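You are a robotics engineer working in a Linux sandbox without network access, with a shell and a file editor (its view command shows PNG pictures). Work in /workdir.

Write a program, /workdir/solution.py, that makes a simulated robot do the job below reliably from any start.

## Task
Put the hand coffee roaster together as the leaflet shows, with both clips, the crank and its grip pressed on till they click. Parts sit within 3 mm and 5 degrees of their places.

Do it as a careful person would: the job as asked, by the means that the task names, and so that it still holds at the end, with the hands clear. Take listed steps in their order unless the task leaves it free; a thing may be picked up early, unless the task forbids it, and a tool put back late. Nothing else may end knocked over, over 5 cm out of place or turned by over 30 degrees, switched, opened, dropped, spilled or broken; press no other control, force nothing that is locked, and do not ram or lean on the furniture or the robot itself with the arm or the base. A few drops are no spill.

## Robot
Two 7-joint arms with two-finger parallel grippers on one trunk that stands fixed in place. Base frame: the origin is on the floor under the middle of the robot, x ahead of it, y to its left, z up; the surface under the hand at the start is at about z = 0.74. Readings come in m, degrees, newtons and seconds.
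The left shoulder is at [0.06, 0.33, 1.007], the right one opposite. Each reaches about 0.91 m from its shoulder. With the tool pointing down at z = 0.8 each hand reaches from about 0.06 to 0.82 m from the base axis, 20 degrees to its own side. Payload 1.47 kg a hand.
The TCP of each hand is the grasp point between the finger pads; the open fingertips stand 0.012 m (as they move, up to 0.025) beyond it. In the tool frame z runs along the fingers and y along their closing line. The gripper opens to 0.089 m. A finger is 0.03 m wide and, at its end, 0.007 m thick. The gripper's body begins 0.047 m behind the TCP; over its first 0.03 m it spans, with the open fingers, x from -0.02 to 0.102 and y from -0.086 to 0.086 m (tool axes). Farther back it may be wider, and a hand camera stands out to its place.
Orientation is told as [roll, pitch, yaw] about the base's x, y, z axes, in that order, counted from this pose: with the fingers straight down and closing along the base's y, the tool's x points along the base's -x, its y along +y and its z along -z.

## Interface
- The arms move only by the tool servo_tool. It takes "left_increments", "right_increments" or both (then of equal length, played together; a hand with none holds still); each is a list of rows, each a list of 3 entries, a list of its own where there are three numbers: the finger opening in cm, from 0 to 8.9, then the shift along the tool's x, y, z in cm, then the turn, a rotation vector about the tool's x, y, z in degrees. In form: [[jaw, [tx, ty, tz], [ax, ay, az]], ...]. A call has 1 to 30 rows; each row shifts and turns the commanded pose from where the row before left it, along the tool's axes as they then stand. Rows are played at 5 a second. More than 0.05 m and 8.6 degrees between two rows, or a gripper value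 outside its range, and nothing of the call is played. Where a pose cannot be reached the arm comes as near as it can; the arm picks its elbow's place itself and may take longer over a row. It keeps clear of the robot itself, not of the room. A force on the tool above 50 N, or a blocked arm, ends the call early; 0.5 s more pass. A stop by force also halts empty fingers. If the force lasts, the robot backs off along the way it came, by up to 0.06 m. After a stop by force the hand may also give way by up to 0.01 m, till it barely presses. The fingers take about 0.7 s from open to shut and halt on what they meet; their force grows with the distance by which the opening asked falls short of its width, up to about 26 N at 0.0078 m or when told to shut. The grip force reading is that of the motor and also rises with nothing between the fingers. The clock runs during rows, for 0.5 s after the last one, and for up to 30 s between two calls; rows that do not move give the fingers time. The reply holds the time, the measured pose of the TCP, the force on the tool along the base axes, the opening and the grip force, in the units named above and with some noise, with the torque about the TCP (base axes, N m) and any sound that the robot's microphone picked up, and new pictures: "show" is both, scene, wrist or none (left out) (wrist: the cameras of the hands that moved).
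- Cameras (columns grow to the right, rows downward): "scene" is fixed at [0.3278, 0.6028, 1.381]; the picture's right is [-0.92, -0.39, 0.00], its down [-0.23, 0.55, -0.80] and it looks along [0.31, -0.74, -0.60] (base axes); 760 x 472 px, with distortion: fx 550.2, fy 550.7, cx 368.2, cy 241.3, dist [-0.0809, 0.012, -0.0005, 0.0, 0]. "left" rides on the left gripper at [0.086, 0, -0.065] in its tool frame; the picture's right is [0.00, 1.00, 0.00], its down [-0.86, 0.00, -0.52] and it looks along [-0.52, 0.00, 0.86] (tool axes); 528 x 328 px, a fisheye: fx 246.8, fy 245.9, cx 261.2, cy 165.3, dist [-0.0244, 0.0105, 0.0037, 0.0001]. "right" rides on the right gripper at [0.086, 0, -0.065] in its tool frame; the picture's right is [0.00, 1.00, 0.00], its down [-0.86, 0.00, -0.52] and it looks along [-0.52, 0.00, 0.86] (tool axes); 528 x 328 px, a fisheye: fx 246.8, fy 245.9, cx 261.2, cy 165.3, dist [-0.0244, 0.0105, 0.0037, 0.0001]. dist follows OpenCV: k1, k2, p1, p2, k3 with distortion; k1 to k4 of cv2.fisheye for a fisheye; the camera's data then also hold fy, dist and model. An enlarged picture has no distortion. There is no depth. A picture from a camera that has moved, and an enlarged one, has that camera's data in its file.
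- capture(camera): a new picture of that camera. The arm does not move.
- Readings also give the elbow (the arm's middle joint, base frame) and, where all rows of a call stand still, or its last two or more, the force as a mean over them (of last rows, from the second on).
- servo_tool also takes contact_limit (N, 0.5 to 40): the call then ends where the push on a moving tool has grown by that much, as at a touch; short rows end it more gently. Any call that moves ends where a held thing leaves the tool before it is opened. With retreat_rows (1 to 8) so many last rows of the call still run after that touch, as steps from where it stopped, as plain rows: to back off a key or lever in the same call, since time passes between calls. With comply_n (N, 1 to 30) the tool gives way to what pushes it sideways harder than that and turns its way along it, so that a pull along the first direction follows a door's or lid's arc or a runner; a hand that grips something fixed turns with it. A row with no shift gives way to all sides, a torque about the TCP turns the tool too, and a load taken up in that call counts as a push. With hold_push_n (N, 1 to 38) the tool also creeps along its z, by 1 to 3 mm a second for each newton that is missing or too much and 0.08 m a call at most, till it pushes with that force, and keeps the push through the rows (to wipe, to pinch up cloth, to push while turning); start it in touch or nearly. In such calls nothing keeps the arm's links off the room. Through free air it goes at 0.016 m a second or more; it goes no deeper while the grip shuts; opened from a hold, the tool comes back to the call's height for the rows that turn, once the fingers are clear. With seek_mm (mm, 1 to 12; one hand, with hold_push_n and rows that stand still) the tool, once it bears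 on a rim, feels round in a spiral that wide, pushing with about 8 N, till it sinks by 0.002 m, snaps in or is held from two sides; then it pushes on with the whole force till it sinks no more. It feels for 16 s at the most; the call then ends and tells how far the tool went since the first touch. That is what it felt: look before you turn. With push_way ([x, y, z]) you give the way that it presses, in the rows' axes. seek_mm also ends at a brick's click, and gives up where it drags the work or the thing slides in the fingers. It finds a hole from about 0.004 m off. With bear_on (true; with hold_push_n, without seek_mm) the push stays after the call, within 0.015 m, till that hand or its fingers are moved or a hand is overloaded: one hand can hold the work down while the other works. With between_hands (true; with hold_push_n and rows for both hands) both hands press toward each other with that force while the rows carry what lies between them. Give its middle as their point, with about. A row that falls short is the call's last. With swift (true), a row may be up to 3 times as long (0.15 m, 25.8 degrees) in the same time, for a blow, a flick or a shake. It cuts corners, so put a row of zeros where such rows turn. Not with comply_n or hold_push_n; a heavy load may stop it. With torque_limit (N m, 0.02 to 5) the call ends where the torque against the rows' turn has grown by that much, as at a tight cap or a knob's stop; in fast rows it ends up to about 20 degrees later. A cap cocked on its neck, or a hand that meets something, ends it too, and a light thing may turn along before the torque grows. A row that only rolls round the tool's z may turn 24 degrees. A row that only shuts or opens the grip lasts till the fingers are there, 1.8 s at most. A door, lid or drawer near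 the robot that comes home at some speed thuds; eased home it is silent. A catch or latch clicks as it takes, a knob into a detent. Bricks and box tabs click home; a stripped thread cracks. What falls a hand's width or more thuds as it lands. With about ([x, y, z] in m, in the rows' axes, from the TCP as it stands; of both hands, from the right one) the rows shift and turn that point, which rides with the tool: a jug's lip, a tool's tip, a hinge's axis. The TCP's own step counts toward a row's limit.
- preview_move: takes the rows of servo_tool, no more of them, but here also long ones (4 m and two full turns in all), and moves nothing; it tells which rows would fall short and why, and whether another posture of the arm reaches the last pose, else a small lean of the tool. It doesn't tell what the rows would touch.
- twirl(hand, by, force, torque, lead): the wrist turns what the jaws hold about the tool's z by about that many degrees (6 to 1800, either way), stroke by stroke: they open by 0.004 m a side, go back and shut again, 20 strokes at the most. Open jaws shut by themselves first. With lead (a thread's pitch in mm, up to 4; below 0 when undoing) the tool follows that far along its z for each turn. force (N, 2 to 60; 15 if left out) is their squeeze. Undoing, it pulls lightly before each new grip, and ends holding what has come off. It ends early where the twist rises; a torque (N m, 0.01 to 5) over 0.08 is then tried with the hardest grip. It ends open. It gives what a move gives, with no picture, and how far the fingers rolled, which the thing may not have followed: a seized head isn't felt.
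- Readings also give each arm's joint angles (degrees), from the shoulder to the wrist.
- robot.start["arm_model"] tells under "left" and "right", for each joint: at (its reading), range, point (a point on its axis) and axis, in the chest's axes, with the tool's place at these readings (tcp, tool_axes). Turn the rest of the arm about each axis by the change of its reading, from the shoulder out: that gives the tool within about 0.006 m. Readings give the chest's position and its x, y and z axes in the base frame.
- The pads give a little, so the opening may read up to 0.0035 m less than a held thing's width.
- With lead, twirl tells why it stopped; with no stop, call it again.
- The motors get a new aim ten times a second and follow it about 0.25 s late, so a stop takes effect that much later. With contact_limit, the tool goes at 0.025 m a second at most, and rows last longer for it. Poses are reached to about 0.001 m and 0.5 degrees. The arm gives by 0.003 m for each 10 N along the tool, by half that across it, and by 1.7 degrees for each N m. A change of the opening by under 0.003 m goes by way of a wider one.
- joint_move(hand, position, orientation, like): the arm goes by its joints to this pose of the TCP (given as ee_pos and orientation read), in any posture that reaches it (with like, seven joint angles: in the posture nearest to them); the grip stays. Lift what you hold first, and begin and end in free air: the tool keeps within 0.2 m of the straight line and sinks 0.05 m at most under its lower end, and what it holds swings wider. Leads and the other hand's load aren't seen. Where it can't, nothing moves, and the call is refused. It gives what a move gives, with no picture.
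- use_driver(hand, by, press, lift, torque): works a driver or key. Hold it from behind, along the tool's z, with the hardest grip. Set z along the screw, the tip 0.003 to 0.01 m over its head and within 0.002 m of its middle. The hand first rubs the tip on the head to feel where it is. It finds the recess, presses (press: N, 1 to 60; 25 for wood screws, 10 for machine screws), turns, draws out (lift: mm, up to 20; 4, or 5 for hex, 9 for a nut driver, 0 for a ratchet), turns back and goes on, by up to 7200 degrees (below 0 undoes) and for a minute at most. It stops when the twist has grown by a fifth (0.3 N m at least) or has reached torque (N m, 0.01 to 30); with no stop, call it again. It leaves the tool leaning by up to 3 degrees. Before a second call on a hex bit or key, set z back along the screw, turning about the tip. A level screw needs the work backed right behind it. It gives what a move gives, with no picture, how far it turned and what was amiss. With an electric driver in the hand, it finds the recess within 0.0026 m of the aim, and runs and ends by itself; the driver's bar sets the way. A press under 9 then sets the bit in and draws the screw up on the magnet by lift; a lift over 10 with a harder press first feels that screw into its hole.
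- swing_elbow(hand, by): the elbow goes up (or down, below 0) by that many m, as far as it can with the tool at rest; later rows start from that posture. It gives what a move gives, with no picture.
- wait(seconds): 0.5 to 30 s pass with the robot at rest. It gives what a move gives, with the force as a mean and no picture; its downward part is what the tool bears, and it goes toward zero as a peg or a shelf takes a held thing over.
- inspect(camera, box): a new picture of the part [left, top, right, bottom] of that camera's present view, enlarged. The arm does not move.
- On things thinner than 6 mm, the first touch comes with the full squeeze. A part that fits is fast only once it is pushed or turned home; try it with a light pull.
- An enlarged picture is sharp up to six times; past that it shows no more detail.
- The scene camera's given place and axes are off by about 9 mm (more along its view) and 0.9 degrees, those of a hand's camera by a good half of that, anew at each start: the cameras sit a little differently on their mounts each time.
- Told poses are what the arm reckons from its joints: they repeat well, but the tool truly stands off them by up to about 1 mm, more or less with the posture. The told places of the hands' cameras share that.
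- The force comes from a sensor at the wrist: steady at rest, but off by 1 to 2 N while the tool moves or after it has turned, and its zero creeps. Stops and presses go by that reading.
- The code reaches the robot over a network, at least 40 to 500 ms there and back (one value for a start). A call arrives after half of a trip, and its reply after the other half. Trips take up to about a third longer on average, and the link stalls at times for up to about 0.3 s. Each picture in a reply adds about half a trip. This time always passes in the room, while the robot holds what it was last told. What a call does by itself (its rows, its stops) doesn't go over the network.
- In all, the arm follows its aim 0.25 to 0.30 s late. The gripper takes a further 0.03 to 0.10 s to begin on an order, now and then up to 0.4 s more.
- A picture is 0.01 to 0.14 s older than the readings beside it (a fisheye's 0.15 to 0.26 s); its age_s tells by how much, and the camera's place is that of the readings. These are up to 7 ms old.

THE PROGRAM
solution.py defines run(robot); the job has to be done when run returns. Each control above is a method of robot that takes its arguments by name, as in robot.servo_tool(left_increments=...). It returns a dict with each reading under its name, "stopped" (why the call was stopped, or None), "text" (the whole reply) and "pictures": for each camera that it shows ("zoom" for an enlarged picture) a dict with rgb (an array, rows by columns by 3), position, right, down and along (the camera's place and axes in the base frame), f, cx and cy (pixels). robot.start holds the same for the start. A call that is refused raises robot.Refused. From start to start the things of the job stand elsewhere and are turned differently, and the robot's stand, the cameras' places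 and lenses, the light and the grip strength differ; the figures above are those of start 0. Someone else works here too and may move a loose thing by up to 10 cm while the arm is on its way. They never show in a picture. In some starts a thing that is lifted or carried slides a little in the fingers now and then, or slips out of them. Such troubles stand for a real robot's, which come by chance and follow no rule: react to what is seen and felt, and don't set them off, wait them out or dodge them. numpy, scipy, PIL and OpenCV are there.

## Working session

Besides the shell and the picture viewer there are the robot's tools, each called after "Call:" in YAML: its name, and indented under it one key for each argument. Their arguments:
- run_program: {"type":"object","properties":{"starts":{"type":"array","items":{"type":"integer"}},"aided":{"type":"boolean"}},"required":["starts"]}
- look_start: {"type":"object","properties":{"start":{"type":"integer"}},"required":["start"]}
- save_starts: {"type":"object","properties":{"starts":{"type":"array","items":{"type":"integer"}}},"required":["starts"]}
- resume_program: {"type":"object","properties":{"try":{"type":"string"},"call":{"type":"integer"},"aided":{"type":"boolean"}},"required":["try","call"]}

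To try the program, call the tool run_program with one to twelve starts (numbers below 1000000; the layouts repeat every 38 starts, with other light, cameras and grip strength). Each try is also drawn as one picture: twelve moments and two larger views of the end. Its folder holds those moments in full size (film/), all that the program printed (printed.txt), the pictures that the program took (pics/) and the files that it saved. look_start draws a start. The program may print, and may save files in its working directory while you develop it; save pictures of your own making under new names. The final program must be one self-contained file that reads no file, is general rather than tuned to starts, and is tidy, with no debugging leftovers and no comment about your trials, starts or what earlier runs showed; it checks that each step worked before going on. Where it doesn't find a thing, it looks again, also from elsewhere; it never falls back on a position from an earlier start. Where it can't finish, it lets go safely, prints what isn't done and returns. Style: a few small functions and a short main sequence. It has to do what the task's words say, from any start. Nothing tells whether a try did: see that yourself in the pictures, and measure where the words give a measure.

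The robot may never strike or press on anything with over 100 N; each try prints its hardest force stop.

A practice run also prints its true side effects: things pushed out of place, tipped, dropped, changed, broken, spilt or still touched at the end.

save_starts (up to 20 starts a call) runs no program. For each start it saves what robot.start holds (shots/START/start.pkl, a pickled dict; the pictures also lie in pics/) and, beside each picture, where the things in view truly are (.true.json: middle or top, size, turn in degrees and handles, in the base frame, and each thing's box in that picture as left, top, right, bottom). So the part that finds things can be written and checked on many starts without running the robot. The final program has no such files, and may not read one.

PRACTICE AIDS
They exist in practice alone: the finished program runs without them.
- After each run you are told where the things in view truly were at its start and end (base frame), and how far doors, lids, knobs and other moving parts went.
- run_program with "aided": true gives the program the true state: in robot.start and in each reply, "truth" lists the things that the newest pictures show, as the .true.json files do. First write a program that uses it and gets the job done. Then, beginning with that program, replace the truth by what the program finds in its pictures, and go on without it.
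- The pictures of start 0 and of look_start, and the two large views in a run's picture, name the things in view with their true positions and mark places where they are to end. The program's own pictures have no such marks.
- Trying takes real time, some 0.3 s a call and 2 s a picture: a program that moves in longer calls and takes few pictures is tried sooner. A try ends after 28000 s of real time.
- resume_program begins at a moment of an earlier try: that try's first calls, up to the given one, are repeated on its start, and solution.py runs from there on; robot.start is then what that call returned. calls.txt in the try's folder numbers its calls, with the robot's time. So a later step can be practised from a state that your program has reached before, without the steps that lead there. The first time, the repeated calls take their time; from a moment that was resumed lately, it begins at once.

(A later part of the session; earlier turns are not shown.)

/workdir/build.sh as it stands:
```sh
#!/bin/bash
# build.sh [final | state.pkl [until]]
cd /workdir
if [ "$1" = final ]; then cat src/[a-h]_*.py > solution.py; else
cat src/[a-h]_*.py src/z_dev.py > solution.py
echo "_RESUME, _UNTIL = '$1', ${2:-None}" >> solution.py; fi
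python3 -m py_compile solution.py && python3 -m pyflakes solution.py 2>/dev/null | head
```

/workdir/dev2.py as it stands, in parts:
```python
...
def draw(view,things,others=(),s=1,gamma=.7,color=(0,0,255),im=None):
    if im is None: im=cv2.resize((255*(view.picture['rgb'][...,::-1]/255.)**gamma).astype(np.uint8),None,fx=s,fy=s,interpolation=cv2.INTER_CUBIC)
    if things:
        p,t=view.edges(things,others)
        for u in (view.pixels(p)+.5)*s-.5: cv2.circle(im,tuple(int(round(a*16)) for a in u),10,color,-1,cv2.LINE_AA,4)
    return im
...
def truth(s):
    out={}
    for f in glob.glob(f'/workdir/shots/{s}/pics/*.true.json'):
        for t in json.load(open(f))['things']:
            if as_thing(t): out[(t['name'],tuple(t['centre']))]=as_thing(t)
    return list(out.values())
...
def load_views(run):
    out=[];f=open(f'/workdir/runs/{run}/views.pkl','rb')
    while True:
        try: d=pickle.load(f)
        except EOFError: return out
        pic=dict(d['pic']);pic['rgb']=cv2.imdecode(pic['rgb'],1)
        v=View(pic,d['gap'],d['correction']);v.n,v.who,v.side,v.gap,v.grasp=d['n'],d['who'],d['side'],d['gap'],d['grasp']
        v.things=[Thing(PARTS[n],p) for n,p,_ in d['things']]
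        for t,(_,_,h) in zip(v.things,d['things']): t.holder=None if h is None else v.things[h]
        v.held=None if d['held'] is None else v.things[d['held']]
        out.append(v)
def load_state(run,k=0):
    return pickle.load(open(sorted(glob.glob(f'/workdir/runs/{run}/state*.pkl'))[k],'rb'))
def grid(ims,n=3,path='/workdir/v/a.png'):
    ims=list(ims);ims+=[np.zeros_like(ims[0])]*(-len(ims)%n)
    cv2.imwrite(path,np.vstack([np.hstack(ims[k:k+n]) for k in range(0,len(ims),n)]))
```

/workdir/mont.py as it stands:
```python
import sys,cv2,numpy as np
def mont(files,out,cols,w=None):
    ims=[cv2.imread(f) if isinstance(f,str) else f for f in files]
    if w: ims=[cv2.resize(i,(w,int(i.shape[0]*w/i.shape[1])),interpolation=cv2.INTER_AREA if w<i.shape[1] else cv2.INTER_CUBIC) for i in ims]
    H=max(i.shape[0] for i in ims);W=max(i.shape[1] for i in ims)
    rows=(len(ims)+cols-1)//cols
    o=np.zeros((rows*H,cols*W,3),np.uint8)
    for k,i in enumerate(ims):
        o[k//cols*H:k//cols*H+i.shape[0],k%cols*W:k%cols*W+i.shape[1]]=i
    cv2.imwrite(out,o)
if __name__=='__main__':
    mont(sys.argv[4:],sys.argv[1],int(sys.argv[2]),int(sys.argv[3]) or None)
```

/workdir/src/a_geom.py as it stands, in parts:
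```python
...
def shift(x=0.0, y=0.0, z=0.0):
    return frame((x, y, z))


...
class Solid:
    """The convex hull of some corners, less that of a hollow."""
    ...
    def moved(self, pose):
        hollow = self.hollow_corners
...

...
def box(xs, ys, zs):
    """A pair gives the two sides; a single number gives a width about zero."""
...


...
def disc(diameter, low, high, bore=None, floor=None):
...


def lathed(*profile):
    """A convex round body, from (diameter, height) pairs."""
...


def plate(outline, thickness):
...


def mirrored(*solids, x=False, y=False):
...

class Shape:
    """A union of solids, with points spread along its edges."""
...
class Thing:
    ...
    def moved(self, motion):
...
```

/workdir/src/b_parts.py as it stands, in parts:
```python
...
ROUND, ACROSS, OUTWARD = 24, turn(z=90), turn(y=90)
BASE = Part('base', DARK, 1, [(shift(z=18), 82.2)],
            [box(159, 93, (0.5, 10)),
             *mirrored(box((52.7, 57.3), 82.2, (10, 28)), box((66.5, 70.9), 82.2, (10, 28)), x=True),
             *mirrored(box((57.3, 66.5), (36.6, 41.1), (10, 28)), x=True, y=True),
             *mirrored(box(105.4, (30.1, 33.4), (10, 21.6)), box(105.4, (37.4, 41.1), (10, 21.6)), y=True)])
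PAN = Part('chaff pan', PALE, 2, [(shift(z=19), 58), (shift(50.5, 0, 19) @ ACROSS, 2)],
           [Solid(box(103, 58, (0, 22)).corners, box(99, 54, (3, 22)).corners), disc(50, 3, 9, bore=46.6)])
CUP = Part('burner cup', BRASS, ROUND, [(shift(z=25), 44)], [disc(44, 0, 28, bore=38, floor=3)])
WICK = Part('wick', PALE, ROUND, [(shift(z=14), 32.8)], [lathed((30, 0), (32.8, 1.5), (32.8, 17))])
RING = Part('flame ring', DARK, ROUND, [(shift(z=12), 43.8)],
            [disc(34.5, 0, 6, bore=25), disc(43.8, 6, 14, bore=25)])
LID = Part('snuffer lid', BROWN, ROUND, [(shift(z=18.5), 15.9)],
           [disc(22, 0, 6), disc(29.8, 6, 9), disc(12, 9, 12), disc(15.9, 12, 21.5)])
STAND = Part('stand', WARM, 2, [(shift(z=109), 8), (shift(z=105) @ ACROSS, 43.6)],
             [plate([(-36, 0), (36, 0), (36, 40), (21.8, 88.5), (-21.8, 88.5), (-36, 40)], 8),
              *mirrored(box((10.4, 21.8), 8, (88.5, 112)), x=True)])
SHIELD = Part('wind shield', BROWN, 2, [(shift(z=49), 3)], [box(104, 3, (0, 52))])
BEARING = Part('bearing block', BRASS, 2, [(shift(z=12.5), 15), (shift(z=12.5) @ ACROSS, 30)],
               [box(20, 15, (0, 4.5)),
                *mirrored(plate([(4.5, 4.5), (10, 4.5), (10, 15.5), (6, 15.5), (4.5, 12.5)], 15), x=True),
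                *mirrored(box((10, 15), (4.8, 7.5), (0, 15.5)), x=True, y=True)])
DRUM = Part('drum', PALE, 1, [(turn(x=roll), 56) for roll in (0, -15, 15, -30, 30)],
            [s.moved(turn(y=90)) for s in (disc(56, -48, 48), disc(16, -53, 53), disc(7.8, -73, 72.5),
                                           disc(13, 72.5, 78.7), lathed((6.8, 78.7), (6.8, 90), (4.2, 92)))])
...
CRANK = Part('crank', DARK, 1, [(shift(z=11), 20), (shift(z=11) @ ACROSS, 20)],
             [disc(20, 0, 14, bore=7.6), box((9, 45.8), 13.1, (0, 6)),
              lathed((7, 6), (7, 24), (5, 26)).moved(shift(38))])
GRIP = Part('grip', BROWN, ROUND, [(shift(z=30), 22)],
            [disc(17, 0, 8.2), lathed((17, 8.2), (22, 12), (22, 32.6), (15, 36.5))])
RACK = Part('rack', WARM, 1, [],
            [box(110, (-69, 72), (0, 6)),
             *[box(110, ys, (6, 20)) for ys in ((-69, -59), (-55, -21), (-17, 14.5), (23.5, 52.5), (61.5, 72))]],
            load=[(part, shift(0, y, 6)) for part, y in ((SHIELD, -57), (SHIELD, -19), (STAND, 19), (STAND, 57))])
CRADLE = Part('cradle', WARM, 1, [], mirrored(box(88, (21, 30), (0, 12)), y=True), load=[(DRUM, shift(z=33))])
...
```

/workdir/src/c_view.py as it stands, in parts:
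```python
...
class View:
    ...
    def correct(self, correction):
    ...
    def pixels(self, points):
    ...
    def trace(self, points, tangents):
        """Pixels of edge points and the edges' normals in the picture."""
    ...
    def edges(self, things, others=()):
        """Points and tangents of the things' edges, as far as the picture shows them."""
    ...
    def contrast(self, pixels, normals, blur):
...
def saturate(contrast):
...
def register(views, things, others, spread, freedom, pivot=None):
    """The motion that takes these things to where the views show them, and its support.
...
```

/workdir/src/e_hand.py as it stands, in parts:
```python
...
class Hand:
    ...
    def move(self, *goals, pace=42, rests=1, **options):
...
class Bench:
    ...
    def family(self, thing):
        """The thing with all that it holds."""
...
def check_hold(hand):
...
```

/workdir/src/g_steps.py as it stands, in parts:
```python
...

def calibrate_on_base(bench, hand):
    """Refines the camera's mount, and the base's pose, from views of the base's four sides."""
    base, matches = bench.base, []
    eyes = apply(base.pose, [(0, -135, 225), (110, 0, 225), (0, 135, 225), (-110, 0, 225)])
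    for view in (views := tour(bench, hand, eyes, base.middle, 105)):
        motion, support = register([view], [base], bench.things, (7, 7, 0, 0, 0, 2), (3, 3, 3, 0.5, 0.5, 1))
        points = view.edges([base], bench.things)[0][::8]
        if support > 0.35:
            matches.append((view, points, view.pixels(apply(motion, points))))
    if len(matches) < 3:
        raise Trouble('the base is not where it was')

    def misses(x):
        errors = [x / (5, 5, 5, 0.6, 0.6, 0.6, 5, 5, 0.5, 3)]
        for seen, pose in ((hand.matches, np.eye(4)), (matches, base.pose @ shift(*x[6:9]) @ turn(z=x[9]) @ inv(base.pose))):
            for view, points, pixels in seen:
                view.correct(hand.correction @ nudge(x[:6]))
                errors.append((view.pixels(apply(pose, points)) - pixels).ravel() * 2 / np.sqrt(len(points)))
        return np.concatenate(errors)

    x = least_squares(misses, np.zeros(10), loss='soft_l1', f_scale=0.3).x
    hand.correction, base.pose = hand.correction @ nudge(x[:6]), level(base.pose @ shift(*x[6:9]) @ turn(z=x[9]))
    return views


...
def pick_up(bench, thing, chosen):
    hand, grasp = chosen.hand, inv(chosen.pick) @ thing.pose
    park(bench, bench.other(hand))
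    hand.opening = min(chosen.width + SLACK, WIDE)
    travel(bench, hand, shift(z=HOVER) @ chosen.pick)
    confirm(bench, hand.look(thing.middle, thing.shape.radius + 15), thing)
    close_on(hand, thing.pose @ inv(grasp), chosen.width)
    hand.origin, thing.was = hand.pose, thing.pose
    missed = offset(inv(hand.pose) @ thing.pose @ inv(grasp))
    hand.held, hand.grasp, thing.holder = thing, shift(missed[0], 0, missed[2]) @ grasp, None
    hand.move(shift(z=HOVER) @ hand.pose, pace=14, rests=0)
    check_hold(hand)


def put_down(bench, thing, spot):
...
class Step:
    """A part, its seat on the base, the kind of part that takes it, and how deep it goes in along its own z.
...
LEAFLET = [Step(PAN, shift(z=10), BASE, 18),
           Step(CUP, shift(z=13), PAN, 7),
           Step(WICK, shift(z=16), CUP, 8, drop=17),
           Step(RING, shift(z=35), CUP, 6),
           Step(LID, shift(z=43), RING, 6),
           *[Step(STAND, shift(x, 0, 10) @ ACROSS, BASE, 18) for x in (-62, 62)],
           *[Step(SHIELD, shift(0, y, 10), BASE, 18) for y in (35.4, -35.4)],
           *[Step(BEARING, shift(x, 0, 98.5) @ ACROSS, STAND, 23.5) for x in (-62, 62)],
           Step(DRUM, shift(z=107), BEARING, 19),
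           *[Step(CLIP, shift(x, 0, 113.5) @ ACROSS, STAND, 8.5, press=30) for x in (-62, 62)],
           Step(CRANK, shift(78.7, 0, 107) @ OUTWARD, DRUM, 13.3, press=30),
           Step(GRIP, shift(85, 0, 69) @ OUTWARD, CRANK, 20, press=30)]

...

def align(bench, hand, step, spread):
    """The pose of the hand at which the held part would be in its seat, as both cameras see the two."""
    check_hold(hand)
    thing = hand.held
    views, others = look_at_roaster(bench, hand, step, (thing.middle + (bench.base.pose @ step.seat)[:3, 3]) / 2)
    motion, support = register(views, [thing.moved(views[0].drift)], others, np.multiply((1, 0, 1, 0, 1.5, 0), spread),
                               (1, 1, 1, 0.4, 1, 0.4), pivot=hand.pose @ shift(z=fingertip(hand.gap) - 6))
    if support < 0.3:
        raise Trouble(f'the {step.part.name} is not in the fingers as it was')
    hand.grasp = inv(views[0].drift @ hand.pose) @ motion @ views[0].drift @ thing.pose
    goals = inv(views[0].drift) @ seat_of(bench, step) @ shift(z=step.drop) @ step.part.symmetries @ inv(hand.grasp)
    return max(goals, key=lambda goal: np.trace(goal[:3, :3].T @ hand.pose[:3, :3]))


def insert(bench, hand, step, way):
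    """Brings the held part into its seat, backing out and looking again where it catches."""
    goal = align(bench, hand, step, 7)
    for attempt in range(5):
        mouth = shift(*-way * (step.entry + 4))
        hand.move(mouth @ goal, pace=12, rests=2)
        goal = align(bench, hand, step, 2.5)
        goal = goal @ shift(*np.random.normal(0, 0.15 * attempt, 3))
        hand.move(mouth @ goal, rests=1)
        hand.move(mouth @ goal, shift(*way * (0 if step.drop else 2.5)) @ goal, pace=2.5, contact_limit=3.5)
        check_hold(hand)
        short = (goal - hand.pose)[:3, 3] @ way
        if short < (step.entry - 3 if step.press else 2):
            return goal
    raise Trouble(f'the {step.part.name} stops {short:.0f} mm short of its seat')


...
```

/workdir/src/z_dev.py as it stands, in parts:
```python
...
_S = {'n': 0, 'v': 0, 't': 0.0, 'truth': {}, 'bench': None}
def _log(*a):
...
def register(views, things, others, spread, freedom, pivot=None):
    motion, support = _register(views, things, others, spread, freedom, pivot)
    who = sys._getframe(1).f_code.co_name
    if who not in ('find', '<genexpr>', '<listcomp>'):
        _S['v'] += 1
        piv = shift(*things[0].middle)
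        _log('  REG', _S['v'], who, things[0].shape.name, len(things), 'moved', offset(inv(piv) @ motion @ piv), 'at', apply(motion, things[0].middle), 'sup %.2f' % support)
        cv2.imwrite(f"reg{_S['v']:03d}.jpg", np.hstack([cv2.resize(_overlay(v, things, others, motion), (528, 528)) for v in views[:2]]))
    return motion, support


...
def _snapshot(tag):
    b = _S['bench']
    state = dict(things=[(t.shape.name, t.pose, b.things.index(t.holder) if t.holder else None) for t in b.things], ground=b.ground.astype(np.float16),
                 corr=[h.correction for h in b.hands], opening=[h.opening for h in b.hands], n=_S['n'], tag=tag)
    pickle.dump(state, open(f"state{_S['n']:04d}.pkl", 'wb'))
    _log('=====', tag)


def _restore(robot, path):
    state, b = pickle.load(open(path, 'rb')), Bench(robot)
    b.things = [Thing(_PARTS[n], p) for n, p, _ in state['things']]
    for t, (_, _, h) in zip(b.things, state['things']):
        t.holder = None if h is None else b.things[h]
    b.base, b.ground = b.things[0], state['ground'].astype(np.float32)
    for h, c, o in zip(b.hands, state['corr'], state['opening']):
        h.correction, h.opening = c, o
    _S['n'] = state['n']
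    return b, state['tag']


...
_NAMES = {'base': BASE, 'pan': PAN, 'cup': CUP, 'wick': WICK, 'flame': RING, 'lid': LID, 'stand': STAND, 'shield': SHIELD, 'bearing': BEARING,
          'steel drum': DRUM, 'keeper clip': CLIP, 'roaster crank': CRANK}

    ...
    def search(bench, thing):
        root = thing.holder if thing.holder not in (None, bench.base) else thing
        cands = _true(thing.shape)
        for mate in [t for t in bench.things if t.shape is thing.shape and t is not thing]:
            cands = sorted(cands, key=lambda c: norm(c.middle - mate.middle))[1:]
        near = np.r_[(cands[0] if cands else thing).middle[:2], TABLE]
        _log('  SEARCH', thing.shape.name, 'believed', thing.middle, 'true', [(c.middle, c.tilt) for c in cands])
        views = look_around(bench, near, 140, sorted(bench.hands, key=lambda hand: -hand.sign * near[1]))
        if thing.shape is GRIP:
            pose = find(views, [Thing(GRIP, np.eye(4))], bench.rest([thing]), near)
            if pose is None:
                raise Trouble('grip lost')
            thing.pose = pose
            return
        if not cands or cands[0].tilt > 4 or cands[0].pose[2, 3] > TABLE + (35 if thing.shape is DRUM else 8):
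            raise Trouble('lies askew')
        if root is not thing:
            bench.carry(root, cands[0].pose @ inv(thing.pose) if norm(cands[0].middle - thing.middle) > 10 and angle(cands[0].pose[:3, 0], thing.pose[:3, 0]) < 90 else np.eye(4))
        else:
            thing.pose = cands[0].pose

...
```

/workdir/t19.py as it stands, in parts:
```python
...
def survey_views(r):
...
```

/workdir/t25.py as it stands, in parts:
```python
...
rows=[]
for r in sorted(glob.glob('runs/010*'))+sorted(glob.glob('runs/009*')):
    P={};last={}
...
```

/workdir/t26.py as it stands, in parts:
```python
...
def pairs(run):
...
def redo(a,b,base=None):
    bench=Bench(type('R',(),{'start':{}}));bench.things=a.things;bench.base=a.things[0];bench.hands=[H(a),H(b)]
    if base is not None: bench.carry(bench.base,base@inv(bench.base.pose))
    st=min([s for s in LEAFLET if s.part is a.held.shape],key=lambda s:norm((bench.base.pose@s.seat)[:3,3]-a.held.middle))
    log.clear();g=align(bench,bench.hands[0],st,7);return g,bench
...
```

View /workdir/v/a.png

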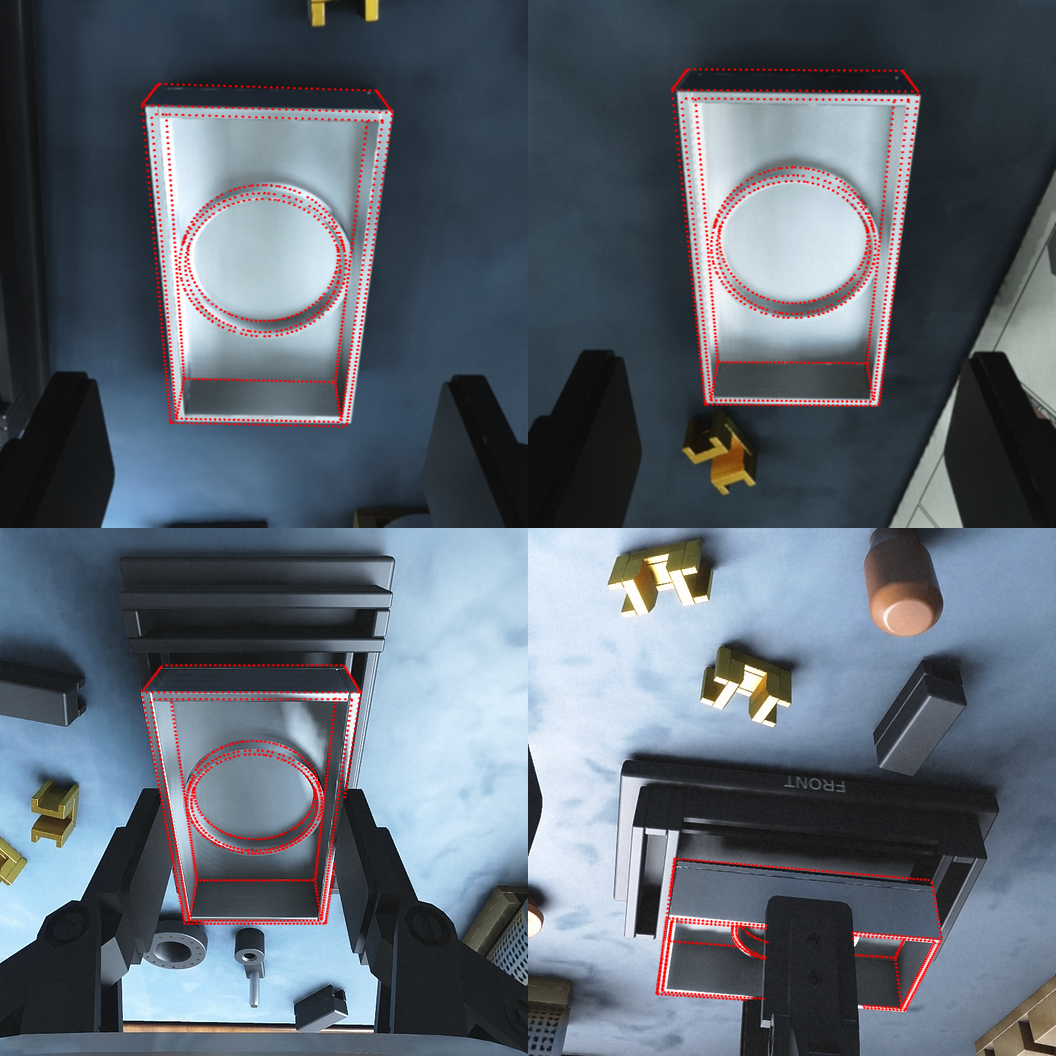

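```bash
cd /workdir && cat > t30.py <<'E'
# shape fit on pick_up views: params by coordinate search, poses refitted in between
from dev2 import *
import sys
M={
'pan':(PAN,dict(L=103,W=58,H=22,t=2,f=3,D=50,d=46.6,h=9),lambda L,W,H,t,f,D,d,h:[Solid(box(L,W,(0,H)).corners,box(L-2*t,W-2*t,(f,H)).corners),disc(D,f,h,bore=d)]),
'cup':(CUP,dict(D=44,H=28,d=38,f=3),lambda D,H,d,f:[disc(D,0,H,bore=d,floor=f)]),
'wick':(WICK,dict(a=30,h=1.5,D=32.8,H=17),lambda a,h,D,H:[lathed((a,0),(D,h),(D,H))]),
'ring':(RING,dict(a=34.5,h=6,d=25,D=43.8,H=14),lambda a,h,d,D,H:[disc(a,0,h,bore=d),disc(D,h,H,bore=d)]),
'lid':(LID,dict(a=22,h=6,D=29.8,i=9,n=12,j=12,k=15.9,H=21.5),lambda a,h,D,i,n,j,k,H:[disc(a,0,h),disc(D,h,i),disc(n,i,j),disc(k,j,H)]),
'stand':(STAND,dict(w=36,s=40,u=21.8,n=88.5,t=8,i=10.4,H=112),lambda w,s,u,n,t,i,H:[plate([(-w,0),(w,0),(w,s),(u,n),(-u,n),(-w,s)],t),*mirrored(box((i,u),t,(n,H)),x=True)]),
'shield':(SHIELD,dict(L=104,t=3,H=52),lambda L,t,H:[box(L,t,(0,H))]),
'bearing':(BEARING,dict(a=10,t=15,f=4.5,s=4.5,H=15.5,c=6,k=12.5,L=15,g=4.8),lambda a,t,f,s,H,c,k,L,g:[box(2*a,t,(0,f)),*mirrored(plate([(s,f),(a,f),(a,H),(c,H),(s,k)],t),x=True),*mirrored(box((a,L),(g,t/2),(0,H)),x=True,y=True)]),
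'base':(BASE,dict(L=159,W=93,p=10,a=52.7,b=57.3,c=66.5,d=70.9,w=41.1,H=28,e=36.6,r=30.1,s=33.4,u=37.4,h=21.6),lambda L,W,p,a,b,c,d,w,H,e,r,s,u,h:[box(L,W,(.5,p)),*mirrored(box((a,b),2*w,(p,H)),box((c,d),2*w,(p,H)),x=True),*mirrored(box((b,c),(e,w),(p,H)),x=True,y=True),*mirrored(box(2*a,(r,s),(p,h)),box(2*a,(u,w),(p,h)),y=True)]),
'grip':(GRIP,dict(a=17,h=8.2,D=22,i=12,j=32.6,b=15,H=36.5),lambda a,h,D,i,j,b,H:[disc(a,0,h),lathed((a,h),(D,i),(D,j),(b,H))]),
'crank':(CRANK,dict(D=20,H=14,d=7.6,L=45.8,w=13.1,t=6,p=7,q=24,x=38),lambda D,H,d,L,w,t,p,q,x:[disc(D,0,H,bore=d),box((9,L),w,(0,t)),lathed((p,t),(p,q),(p-2,q+2)).moved(shift(x))]),
}
def collect(parts):
    out={P:[] for P in parts}
    for r in sorted(glob.glob('runs/009*'))+sorted(glob.glob('runs/010*')):
        V=load_views(r[5:]);C=None
        for v in V:
            if v.who in('pick_up','calibrate_on_base','tour'):
                c=min(v.things,key=lambda t:norm(v.pixels(t.middle)-264)+1e3*(t.shape in(RACK,CRADLE)))
                if c.shape is BASE:
                    if len([t for t in v.things if t.holder is c]) or v.n<30: continue
                    try: st=load_state(r[5:]);v.correct(st['corr'][v.side=='right'])
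                    except IndexError: continue
                elif v.who!='pick_up': continue
                if c.shape in out and len([1 for o in out[c.shape] if o[2]==r])<(1 if c.shape not in (GRIP,CRANK,BEARING,SHIELD) else 3): out[c.shape].append([v,c,r])
    return out
def score(shape,items):
    s=0
    for v,c,_,oth in items:
        p,t=v.edges([Thing(shape,c.pose)],oth)
        if len(p): u,n=v.trace(p,t);s+=saturate(v.contrast(u,n,1.0)/2).mean()
    return s/len(items)
names=sys.argv[1:];data=collect([M[n][0] for n in names])
for n in names:
    P,x,make=M[n];x=dict(x);items=data[P][:14];x0=dict(x)
    for it in items: it.append([t for t in it[0].things if t is not it[1] and norm(t.middle-it[1].middle)<90 and t.shape.radius>50])
    for rnd,step in enumerate((.8,.4,.4,.2,.2,.1,None)):
        sh=Shape(*make(**x));S=[]
        for it in items:
            v,c,_,oth=it;tw=0 if P.round else 100/P.radius
            m,s=register([v],[Thing(sh,c.pose)],oth,(6,6,0,0,0,tw) if rnd==0 else (1,1,0,0,0,0),(2,2,.15,0,0,tw));c.pose=m@c.pose;S.append(s)
        if rnd==0: items=[it for it,s in zip(items,S) if s>.25];S0=np.mean([s for s in S if s>.25])
        if step is None: break
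        best=score(sh,items)
        for k in x:
            for d in (step,-step,2*step,-2*step):
                y=dict(x);y[k]+=d
                try: s=score(Shape(*make(**y)),items)
                except Exception: continue
                if s>best+5e-4: best,x=s,y;break
    print(n,len(items),'%.2f -> %.2f'%(S0,np.mean(S)),' '.join(f'{k}={x0[k]}>{v:.1f}' for k,v in x.items()),flush=True)
E
export OMP_NUM_THREADS=1 OPENBLAS_NUM_THREADS=1; time (python3 t30.py pan cup wick ring lid grip crank > o1.txt 2>&1 & python3 t30.py base stand shield bearing > o2.txt 2>&1; wait); cat o1.txt o2.txt
```

```text
pan 13 0.41 -> 0.61 L=103>102.2 W=58>57.6 H=22>22.0 t=2>2.5 f=3>1.8 D=50>51.4 d=46.6>47.6 h=9>9.8
cup 13 0.63 -> 0.67 D=44>43.9 H=28>28.0 d=38>38.0 f=3>2.5
wick 14 0.69 -> 0.79 a=30>30.6 h=1.5>2.4 D=32.8>32.8 H=17>17.0
ring 14 0.50 -> 0.52 a=34.5>33.1 h=6>6.0 d=25>25.0 D=43.8>43.8 H=14>14.0
lid 14 0.63 -> 0.69 a=22>22.8 h=6>6.0 D=29.8>29.8 i=9>9.0 n=12>11.2 j=12>12.1 k=15.9>15.9 H=21.5>20.7
grip 5 0.56 -> 0.57 a=17>16.4 h=8.2>8.2 D=22>22.0 i=12>11.8 j=32.6>32.6 b=15>15.0 H=36.5>36.5
crank 12 0.62 -> 0.65 D=20>19.8 H=14>13.2 d=7.6>7.6 L=45.8>45.2 w=13.1>13.1 t=6>6.2 p=7>7.0 q=24>24.8 x=38>38.0
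base 14 0.63 -> 0.65 L=159>158.6 W=93>93.0 p=10>10.0 a=52.7>52.7 b=57.3>57.3 c=66.5>66.5 d=70.9>70.9 w=41.1>41.1 H=28>27.2 e=36.6>36.6 r=30.1>30.1 s=33.4>33.4 u=37.4>37.5 h=21.6>21.6
stand 14 0.70 -> 0.72 w=36>35.9 s=40>40.4 u=21.8>21.8 n=88.5>88.0 t=8>8.0 i=10.4>10.4 H=112>112.0
shield 14 0.69 -> 0.72 L=104>104.0 t=3>3.0 H=52>51.2
bearing 13 0.60 -> 0.70 a=10>10.0 t=15>14.8 f=4.5>4.5 s=4.5>4.9 H=15.5>15.1 c=6>6.0 k=12.5>11.1 L=15>14.6 g=4.8>4.8
real	1m26.909s
user	2m29.062s
sys	0m5.060s
```

```bash
cd /workdir && python3 - <<'E'
def sub(f,a,b,c=1):
    s=open(f).read();assert a in s,(f,a);open(f,'w').write(s.replace(a,b,c))
f='src/b_parts.py'
sub(f,"(shift(50.5, 0, 19) @ ACROSS, 2)],\n           [Solid(box(103, 58, (0, 22)).corners, box(99, 54, (3, 22)).corners), disc(50, 3, 9, bore=46.6)])",
"(shift(50, 0, 19) @ ACROSS, 2.5)],\n           [Solid(box(102.2, 57.6, (0, 22)).corners, box(97.2, 52.6, (4, 22)).corners), disc(51.4, 4, 9.8, bore=47.6)])")
sub(f,"lathed((30, 0), (32.8, 1.5), (32.8, 17))","lathed((30.6, 0), (32.8, 2.4), (32.8, 17))")
sub(f,"disc(22, 0, 6), disc(29.8, 6, 9), disc(12, 9, 12), disc(15.9, 12, 21.5)","disc(22.6, 0, 6), disc(29.8, 6, 9), disc(11.2, 9, 12), disc(15.9, 12, 20.8)")
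sub(f,"(36, 40), (21.8, 88.5), (-21.8, 88.5), (-36, 40)], 8)","(36, 40.4), (21.8, 88), (-21.8, 88), (-36, 40.4)], 8)")
sub(f,"8, (88.5, 112))","8, (88, 112))")
sub(f,"box(104, 3, (0, 52))","box(104, 3, (0, 51.6))")
s=open(f).read()
i,j=s.index("               [box(20, 15, (0, 4.5)),"),s.index("DRUM = ")
s=s[:i]+'''               [box(20, 14.8, (0, 4.5)),
                *mirrored(plate([(4.9, 4.5), (10, 4.5), (10, 15.1), (6, 15.1), (4.9, 11.1)], 14.8), x=True),
                *mirrored(box((10, 14.6), (4.8, 7.4), (0, 15.1)), x=True, y=True)])
'''+s[j:]
s=s.replace("(shift(z=12.5) @ ACROSS, 30)","(shift(z=12.5) @ ACROSS, 29.6)").replace("disc(20, 0, 14, bore=7.6), box((9, 45.8), 13.1, (0, 6))","disc(19.8, 0, 13.5, bore=7.6), box((9, 45.2), 13.1, (0, 6.2))").replace("lathed((7, 6), (7, 24), (5, 26))","lathed((7, 6.2), (7, 24.5), (5, 26.3))")
s=s.replace("box(159, 93, (0.5, 10))","box(158.6, 93, (0.5, 10))").replace("(10, 28)","(10, 27.4)")
open(f,'w').write(s)
f='src/g_steps.py'
for a,b in (("CUP, shift(z=13), PAN, 7","CUP, shift(z=14), PAN, 6"),("WICK, shift(z=16)","WICK, shift(z=17)"),("RING, shift(z=35)","RING, shift(z=36)"),("LID, shift(z=43)","LID, shift(z=44)"),
 ("shift(x, 0, 98.5) @ ACROSS, STAND, 23.5","shift(x, 0, 98) @ ACROSS, STAND, 24"),("Step(DRUM, shift(z=107)","Step(DRUM, shift(z=106.6)"),("shift(x, 0, 113.5)","shift(x, 0, 113.1)"),
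 ("shift(78.7, 0, 107)","shift(78.7, 0, 106.6)"),("shift(85, 0, 69)","shift(85, 0, 68.6)")): sub(f,a,b)
sub('t26.py',"    if base is not None:","    for t in bench.family(bench.base):\n        if t.shape in (CUP,WICK,RING,LID) and '010' in a.run: t.pose=shift(z=1)@t.pose\n    if base is not None:")
sub('dev2.py',"v.n,v.who,","v.run=run;v.n,v.who,")
E
export OMP_NUM_THREADS=1 OPENBLAS_NUM_THREADS=1; (python3 t28.py 010_start{18,15,3,4} > o1.txt & python3 t28.py 010_start{7,9,16,8} > o2.txt; wait); cat o1.txt o2.txt
cat > t31.py <<'E'
from t19 import *
ims=[]
for r in ('009_start0','010_start10'):
    V=survey_views(r);st=load_state(r);v=max(V,key=lambda v:v.pixels(np.array([850,200,740.]))[0]*0-norm(v.pixels(np.array([850,200,740.]))-264))
    ims.append(draw(v,[t for t in truth(int(r.split('start')[1])) if t.shape is LID]))
    g=st['ground'].astype(np.float32);ims.append(cv2.cvtColor(cv2.resize(np.clip((g-740)*2,0,255).astype(np.uint8)[:,::-1].T[:,::-1],(528,528)),cv2.COLOR_GRAY2BGR))
grid(ims,4)
E
python3 t31.py
```

```text
chaff pan    4 rms [0.43 0.22 0.16 0.18 0.09] minsup 0.50 []
burner cup   4 rms [0.13 0.2  0.24 0.14 0.09] minsup 0.64 []
wick         4 rms [0.17 0.16 0.14 0.84 0.06] minsup 0.54 []
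flame ring   4 rms [0.48 0.46 3.53 0.3  0.3 ] minsup 0.43 [('t4', 138, [-0.9, 0.8, 7.0, -0.6, -0.5])]
snuffer lid  4 rms [0.56 0.12 0.15 0.05 0.1 ] minsup 0.51 [('t4', 166, [-1.0, 0.2, 0.2, 0.0, 0.1])]
stand        12 rms [0.36 0.49 0.5  0.26 0.16] minsup 0.65 [('15', 308, [0.5, -1.3, 0.5, -0.5, -0.1])]
wind shield  2 rms [0.24 1.25 2.1  0.05 0.42] minsup 0.72 [('15', 379, [-0.2, 1.7, -2.8, 0.1, 0.0])]
chaff pan    5 rms [0.25 0.42 0.32 0.13 0.53] minsup 0.55 []
burner cup   4 rms [0.4  0.59 0.55 1.05 0.5 ] minsup 0.61 []
wick         4 rms [0.22 0.24 0.2  0.18 0.25] minsup 0.61 []
flame ring   5 rms [0.48 0.32 0.3  0.51 1.04] minsup 0.50 []
snuffer lid  5 rms [0.75 0.23 0.41 0.04 1.24] minsup 0.52 [('t9', 221, [-1.7, 0.3, -0.8, 0.1, 0.2])]
stand        11 rms [0.3  0.49 0.67 0.25 0.1 ] minsup 0.67 [('t7', 303, [-0.3, 1.3, 0.9, 0.4, 0.2])]
```

View /workdir/v/a.png

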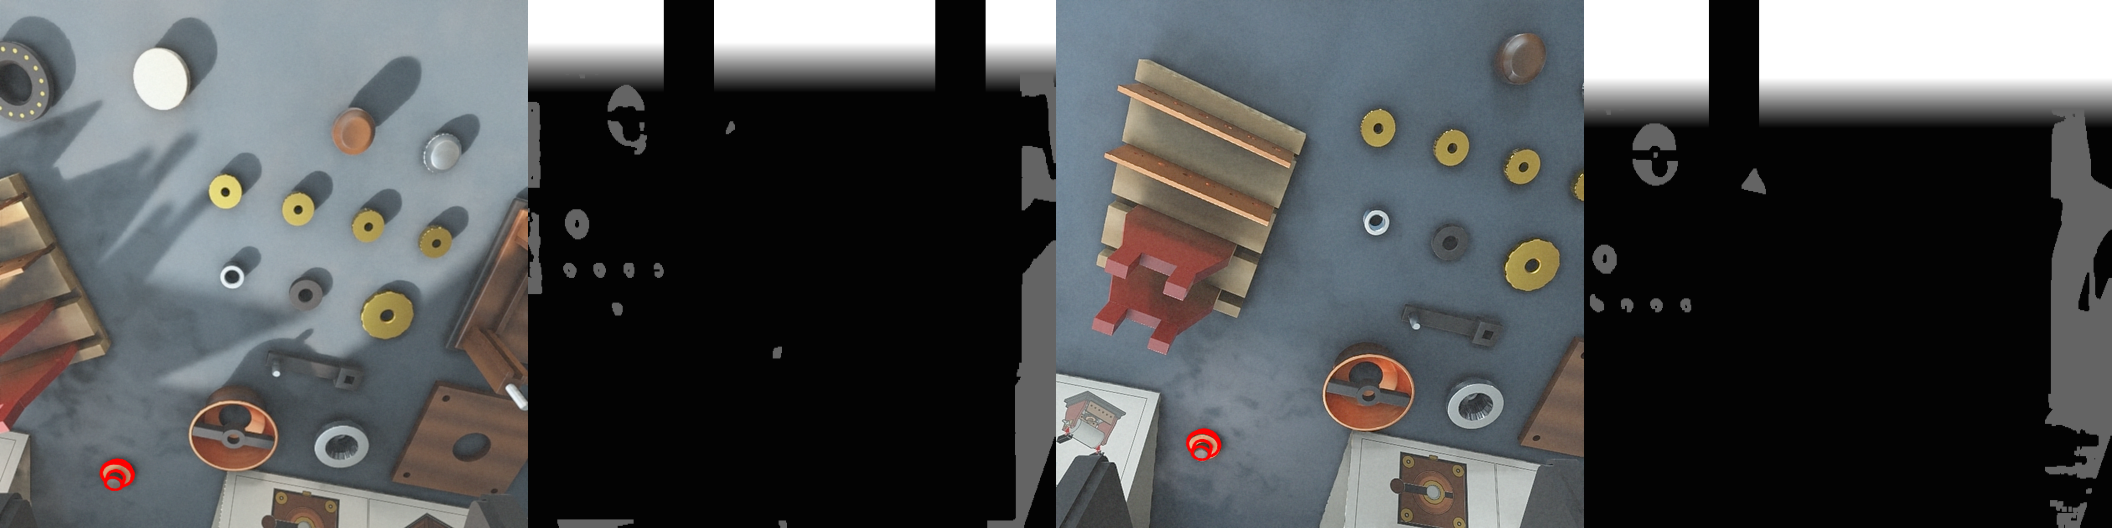

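```bash
cd /workdir && python3 - <<'E'
def sub(f,a,b,c=1):
    s=open(f).read();assert a in s,(f,a);open(f,'w').write(s.replace(a,b,c))
f='src/g_steps.py'
sub(f,"def align(bench, hand, step, spread):","def align(bench, hand, step, taken):")
sub(f,'''    check_hold(hand)
    thing = hand.held
''','''    hand.grasp, thing = taken, hand.held
    check_hold(hand)
''')
sub(f,"np.multiply((1, 0, 1, 0, 1.5, 0), spread),","(7, 0, 7, 0, 10, 0),")
sub(f,"    goal = align(bench, hand, step, 7)\n","    taken = hand.grasp\n    goal = align(bench, hand, step, taken)\n")
sub(f,"hand.move(mouth @ goal, pace=12, rests=2)\n        goal = align(bench, hand, step, 2.5)","hand.move(mouth @ goal, pace=5, rests=2, contact_limit=6)\n        goal = align(bench, hand, step, taken)")
sub('t26.py',"st,7)","st,a.grasp)")
sub('src/z_dev.py',"_log('  REG', _S['v'], who,","if who != 'look_at_roaster' or len(views) > 1:\n            _log('  REG', _S['v'], who,")
sub('src/z_dev.py',"        cv2.imwrite(f\"reg{","            cv2.imwrite(f\"reg{")
sub('src/z_dev.py',"b.things.index(t.holder) if t.holder else None) for t in b.things], ground","b.things.index(t.holder) if t.holder else None) for t in b.things], astray=[t.astray for t in b.things], ground")
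sub('src/z_dev.py',"    b.base, b.ground = b.things[0]","    for t, a in zip(b.things, state['astray']):\n        t.astray = a\n    b.base, b.ground = b.things[0]")
sub('src/z_dev.py',"'steel drum': DRUM,","'steel drum': DRUM, 'crank grip': GRIP,")
sub('src/z_dev.py',"        if thing.shape is GRIP:\n","        if thing.shape is GRIP and not cands:\n")
E
./build.sh; export OMP_NUM_THREADS=1; python3 t26.py 010_start15 | tail -2
```

```text
329 l wind shi base [439.5 -31.3] -99.7 anch [ 0.1 -0.2  0.5] [0.  0.1 0.3] tak [0.3 0.2] goal [474.9 -36.4 812.6] [-10.1   1.7] 0.54 0.55 0.63 0.59 0.55 0.71
334 l wind shi base [439.7 -31.3] -99.8 anch [ 0.1 -0.3  0.4] [0.  0.1 0.4] tak [-0.2  0.3] goal [475.2 -36.9 812.3] [-9.6  1.7] 0.54 0.54 0.63 0.60 0.54 0.74
```

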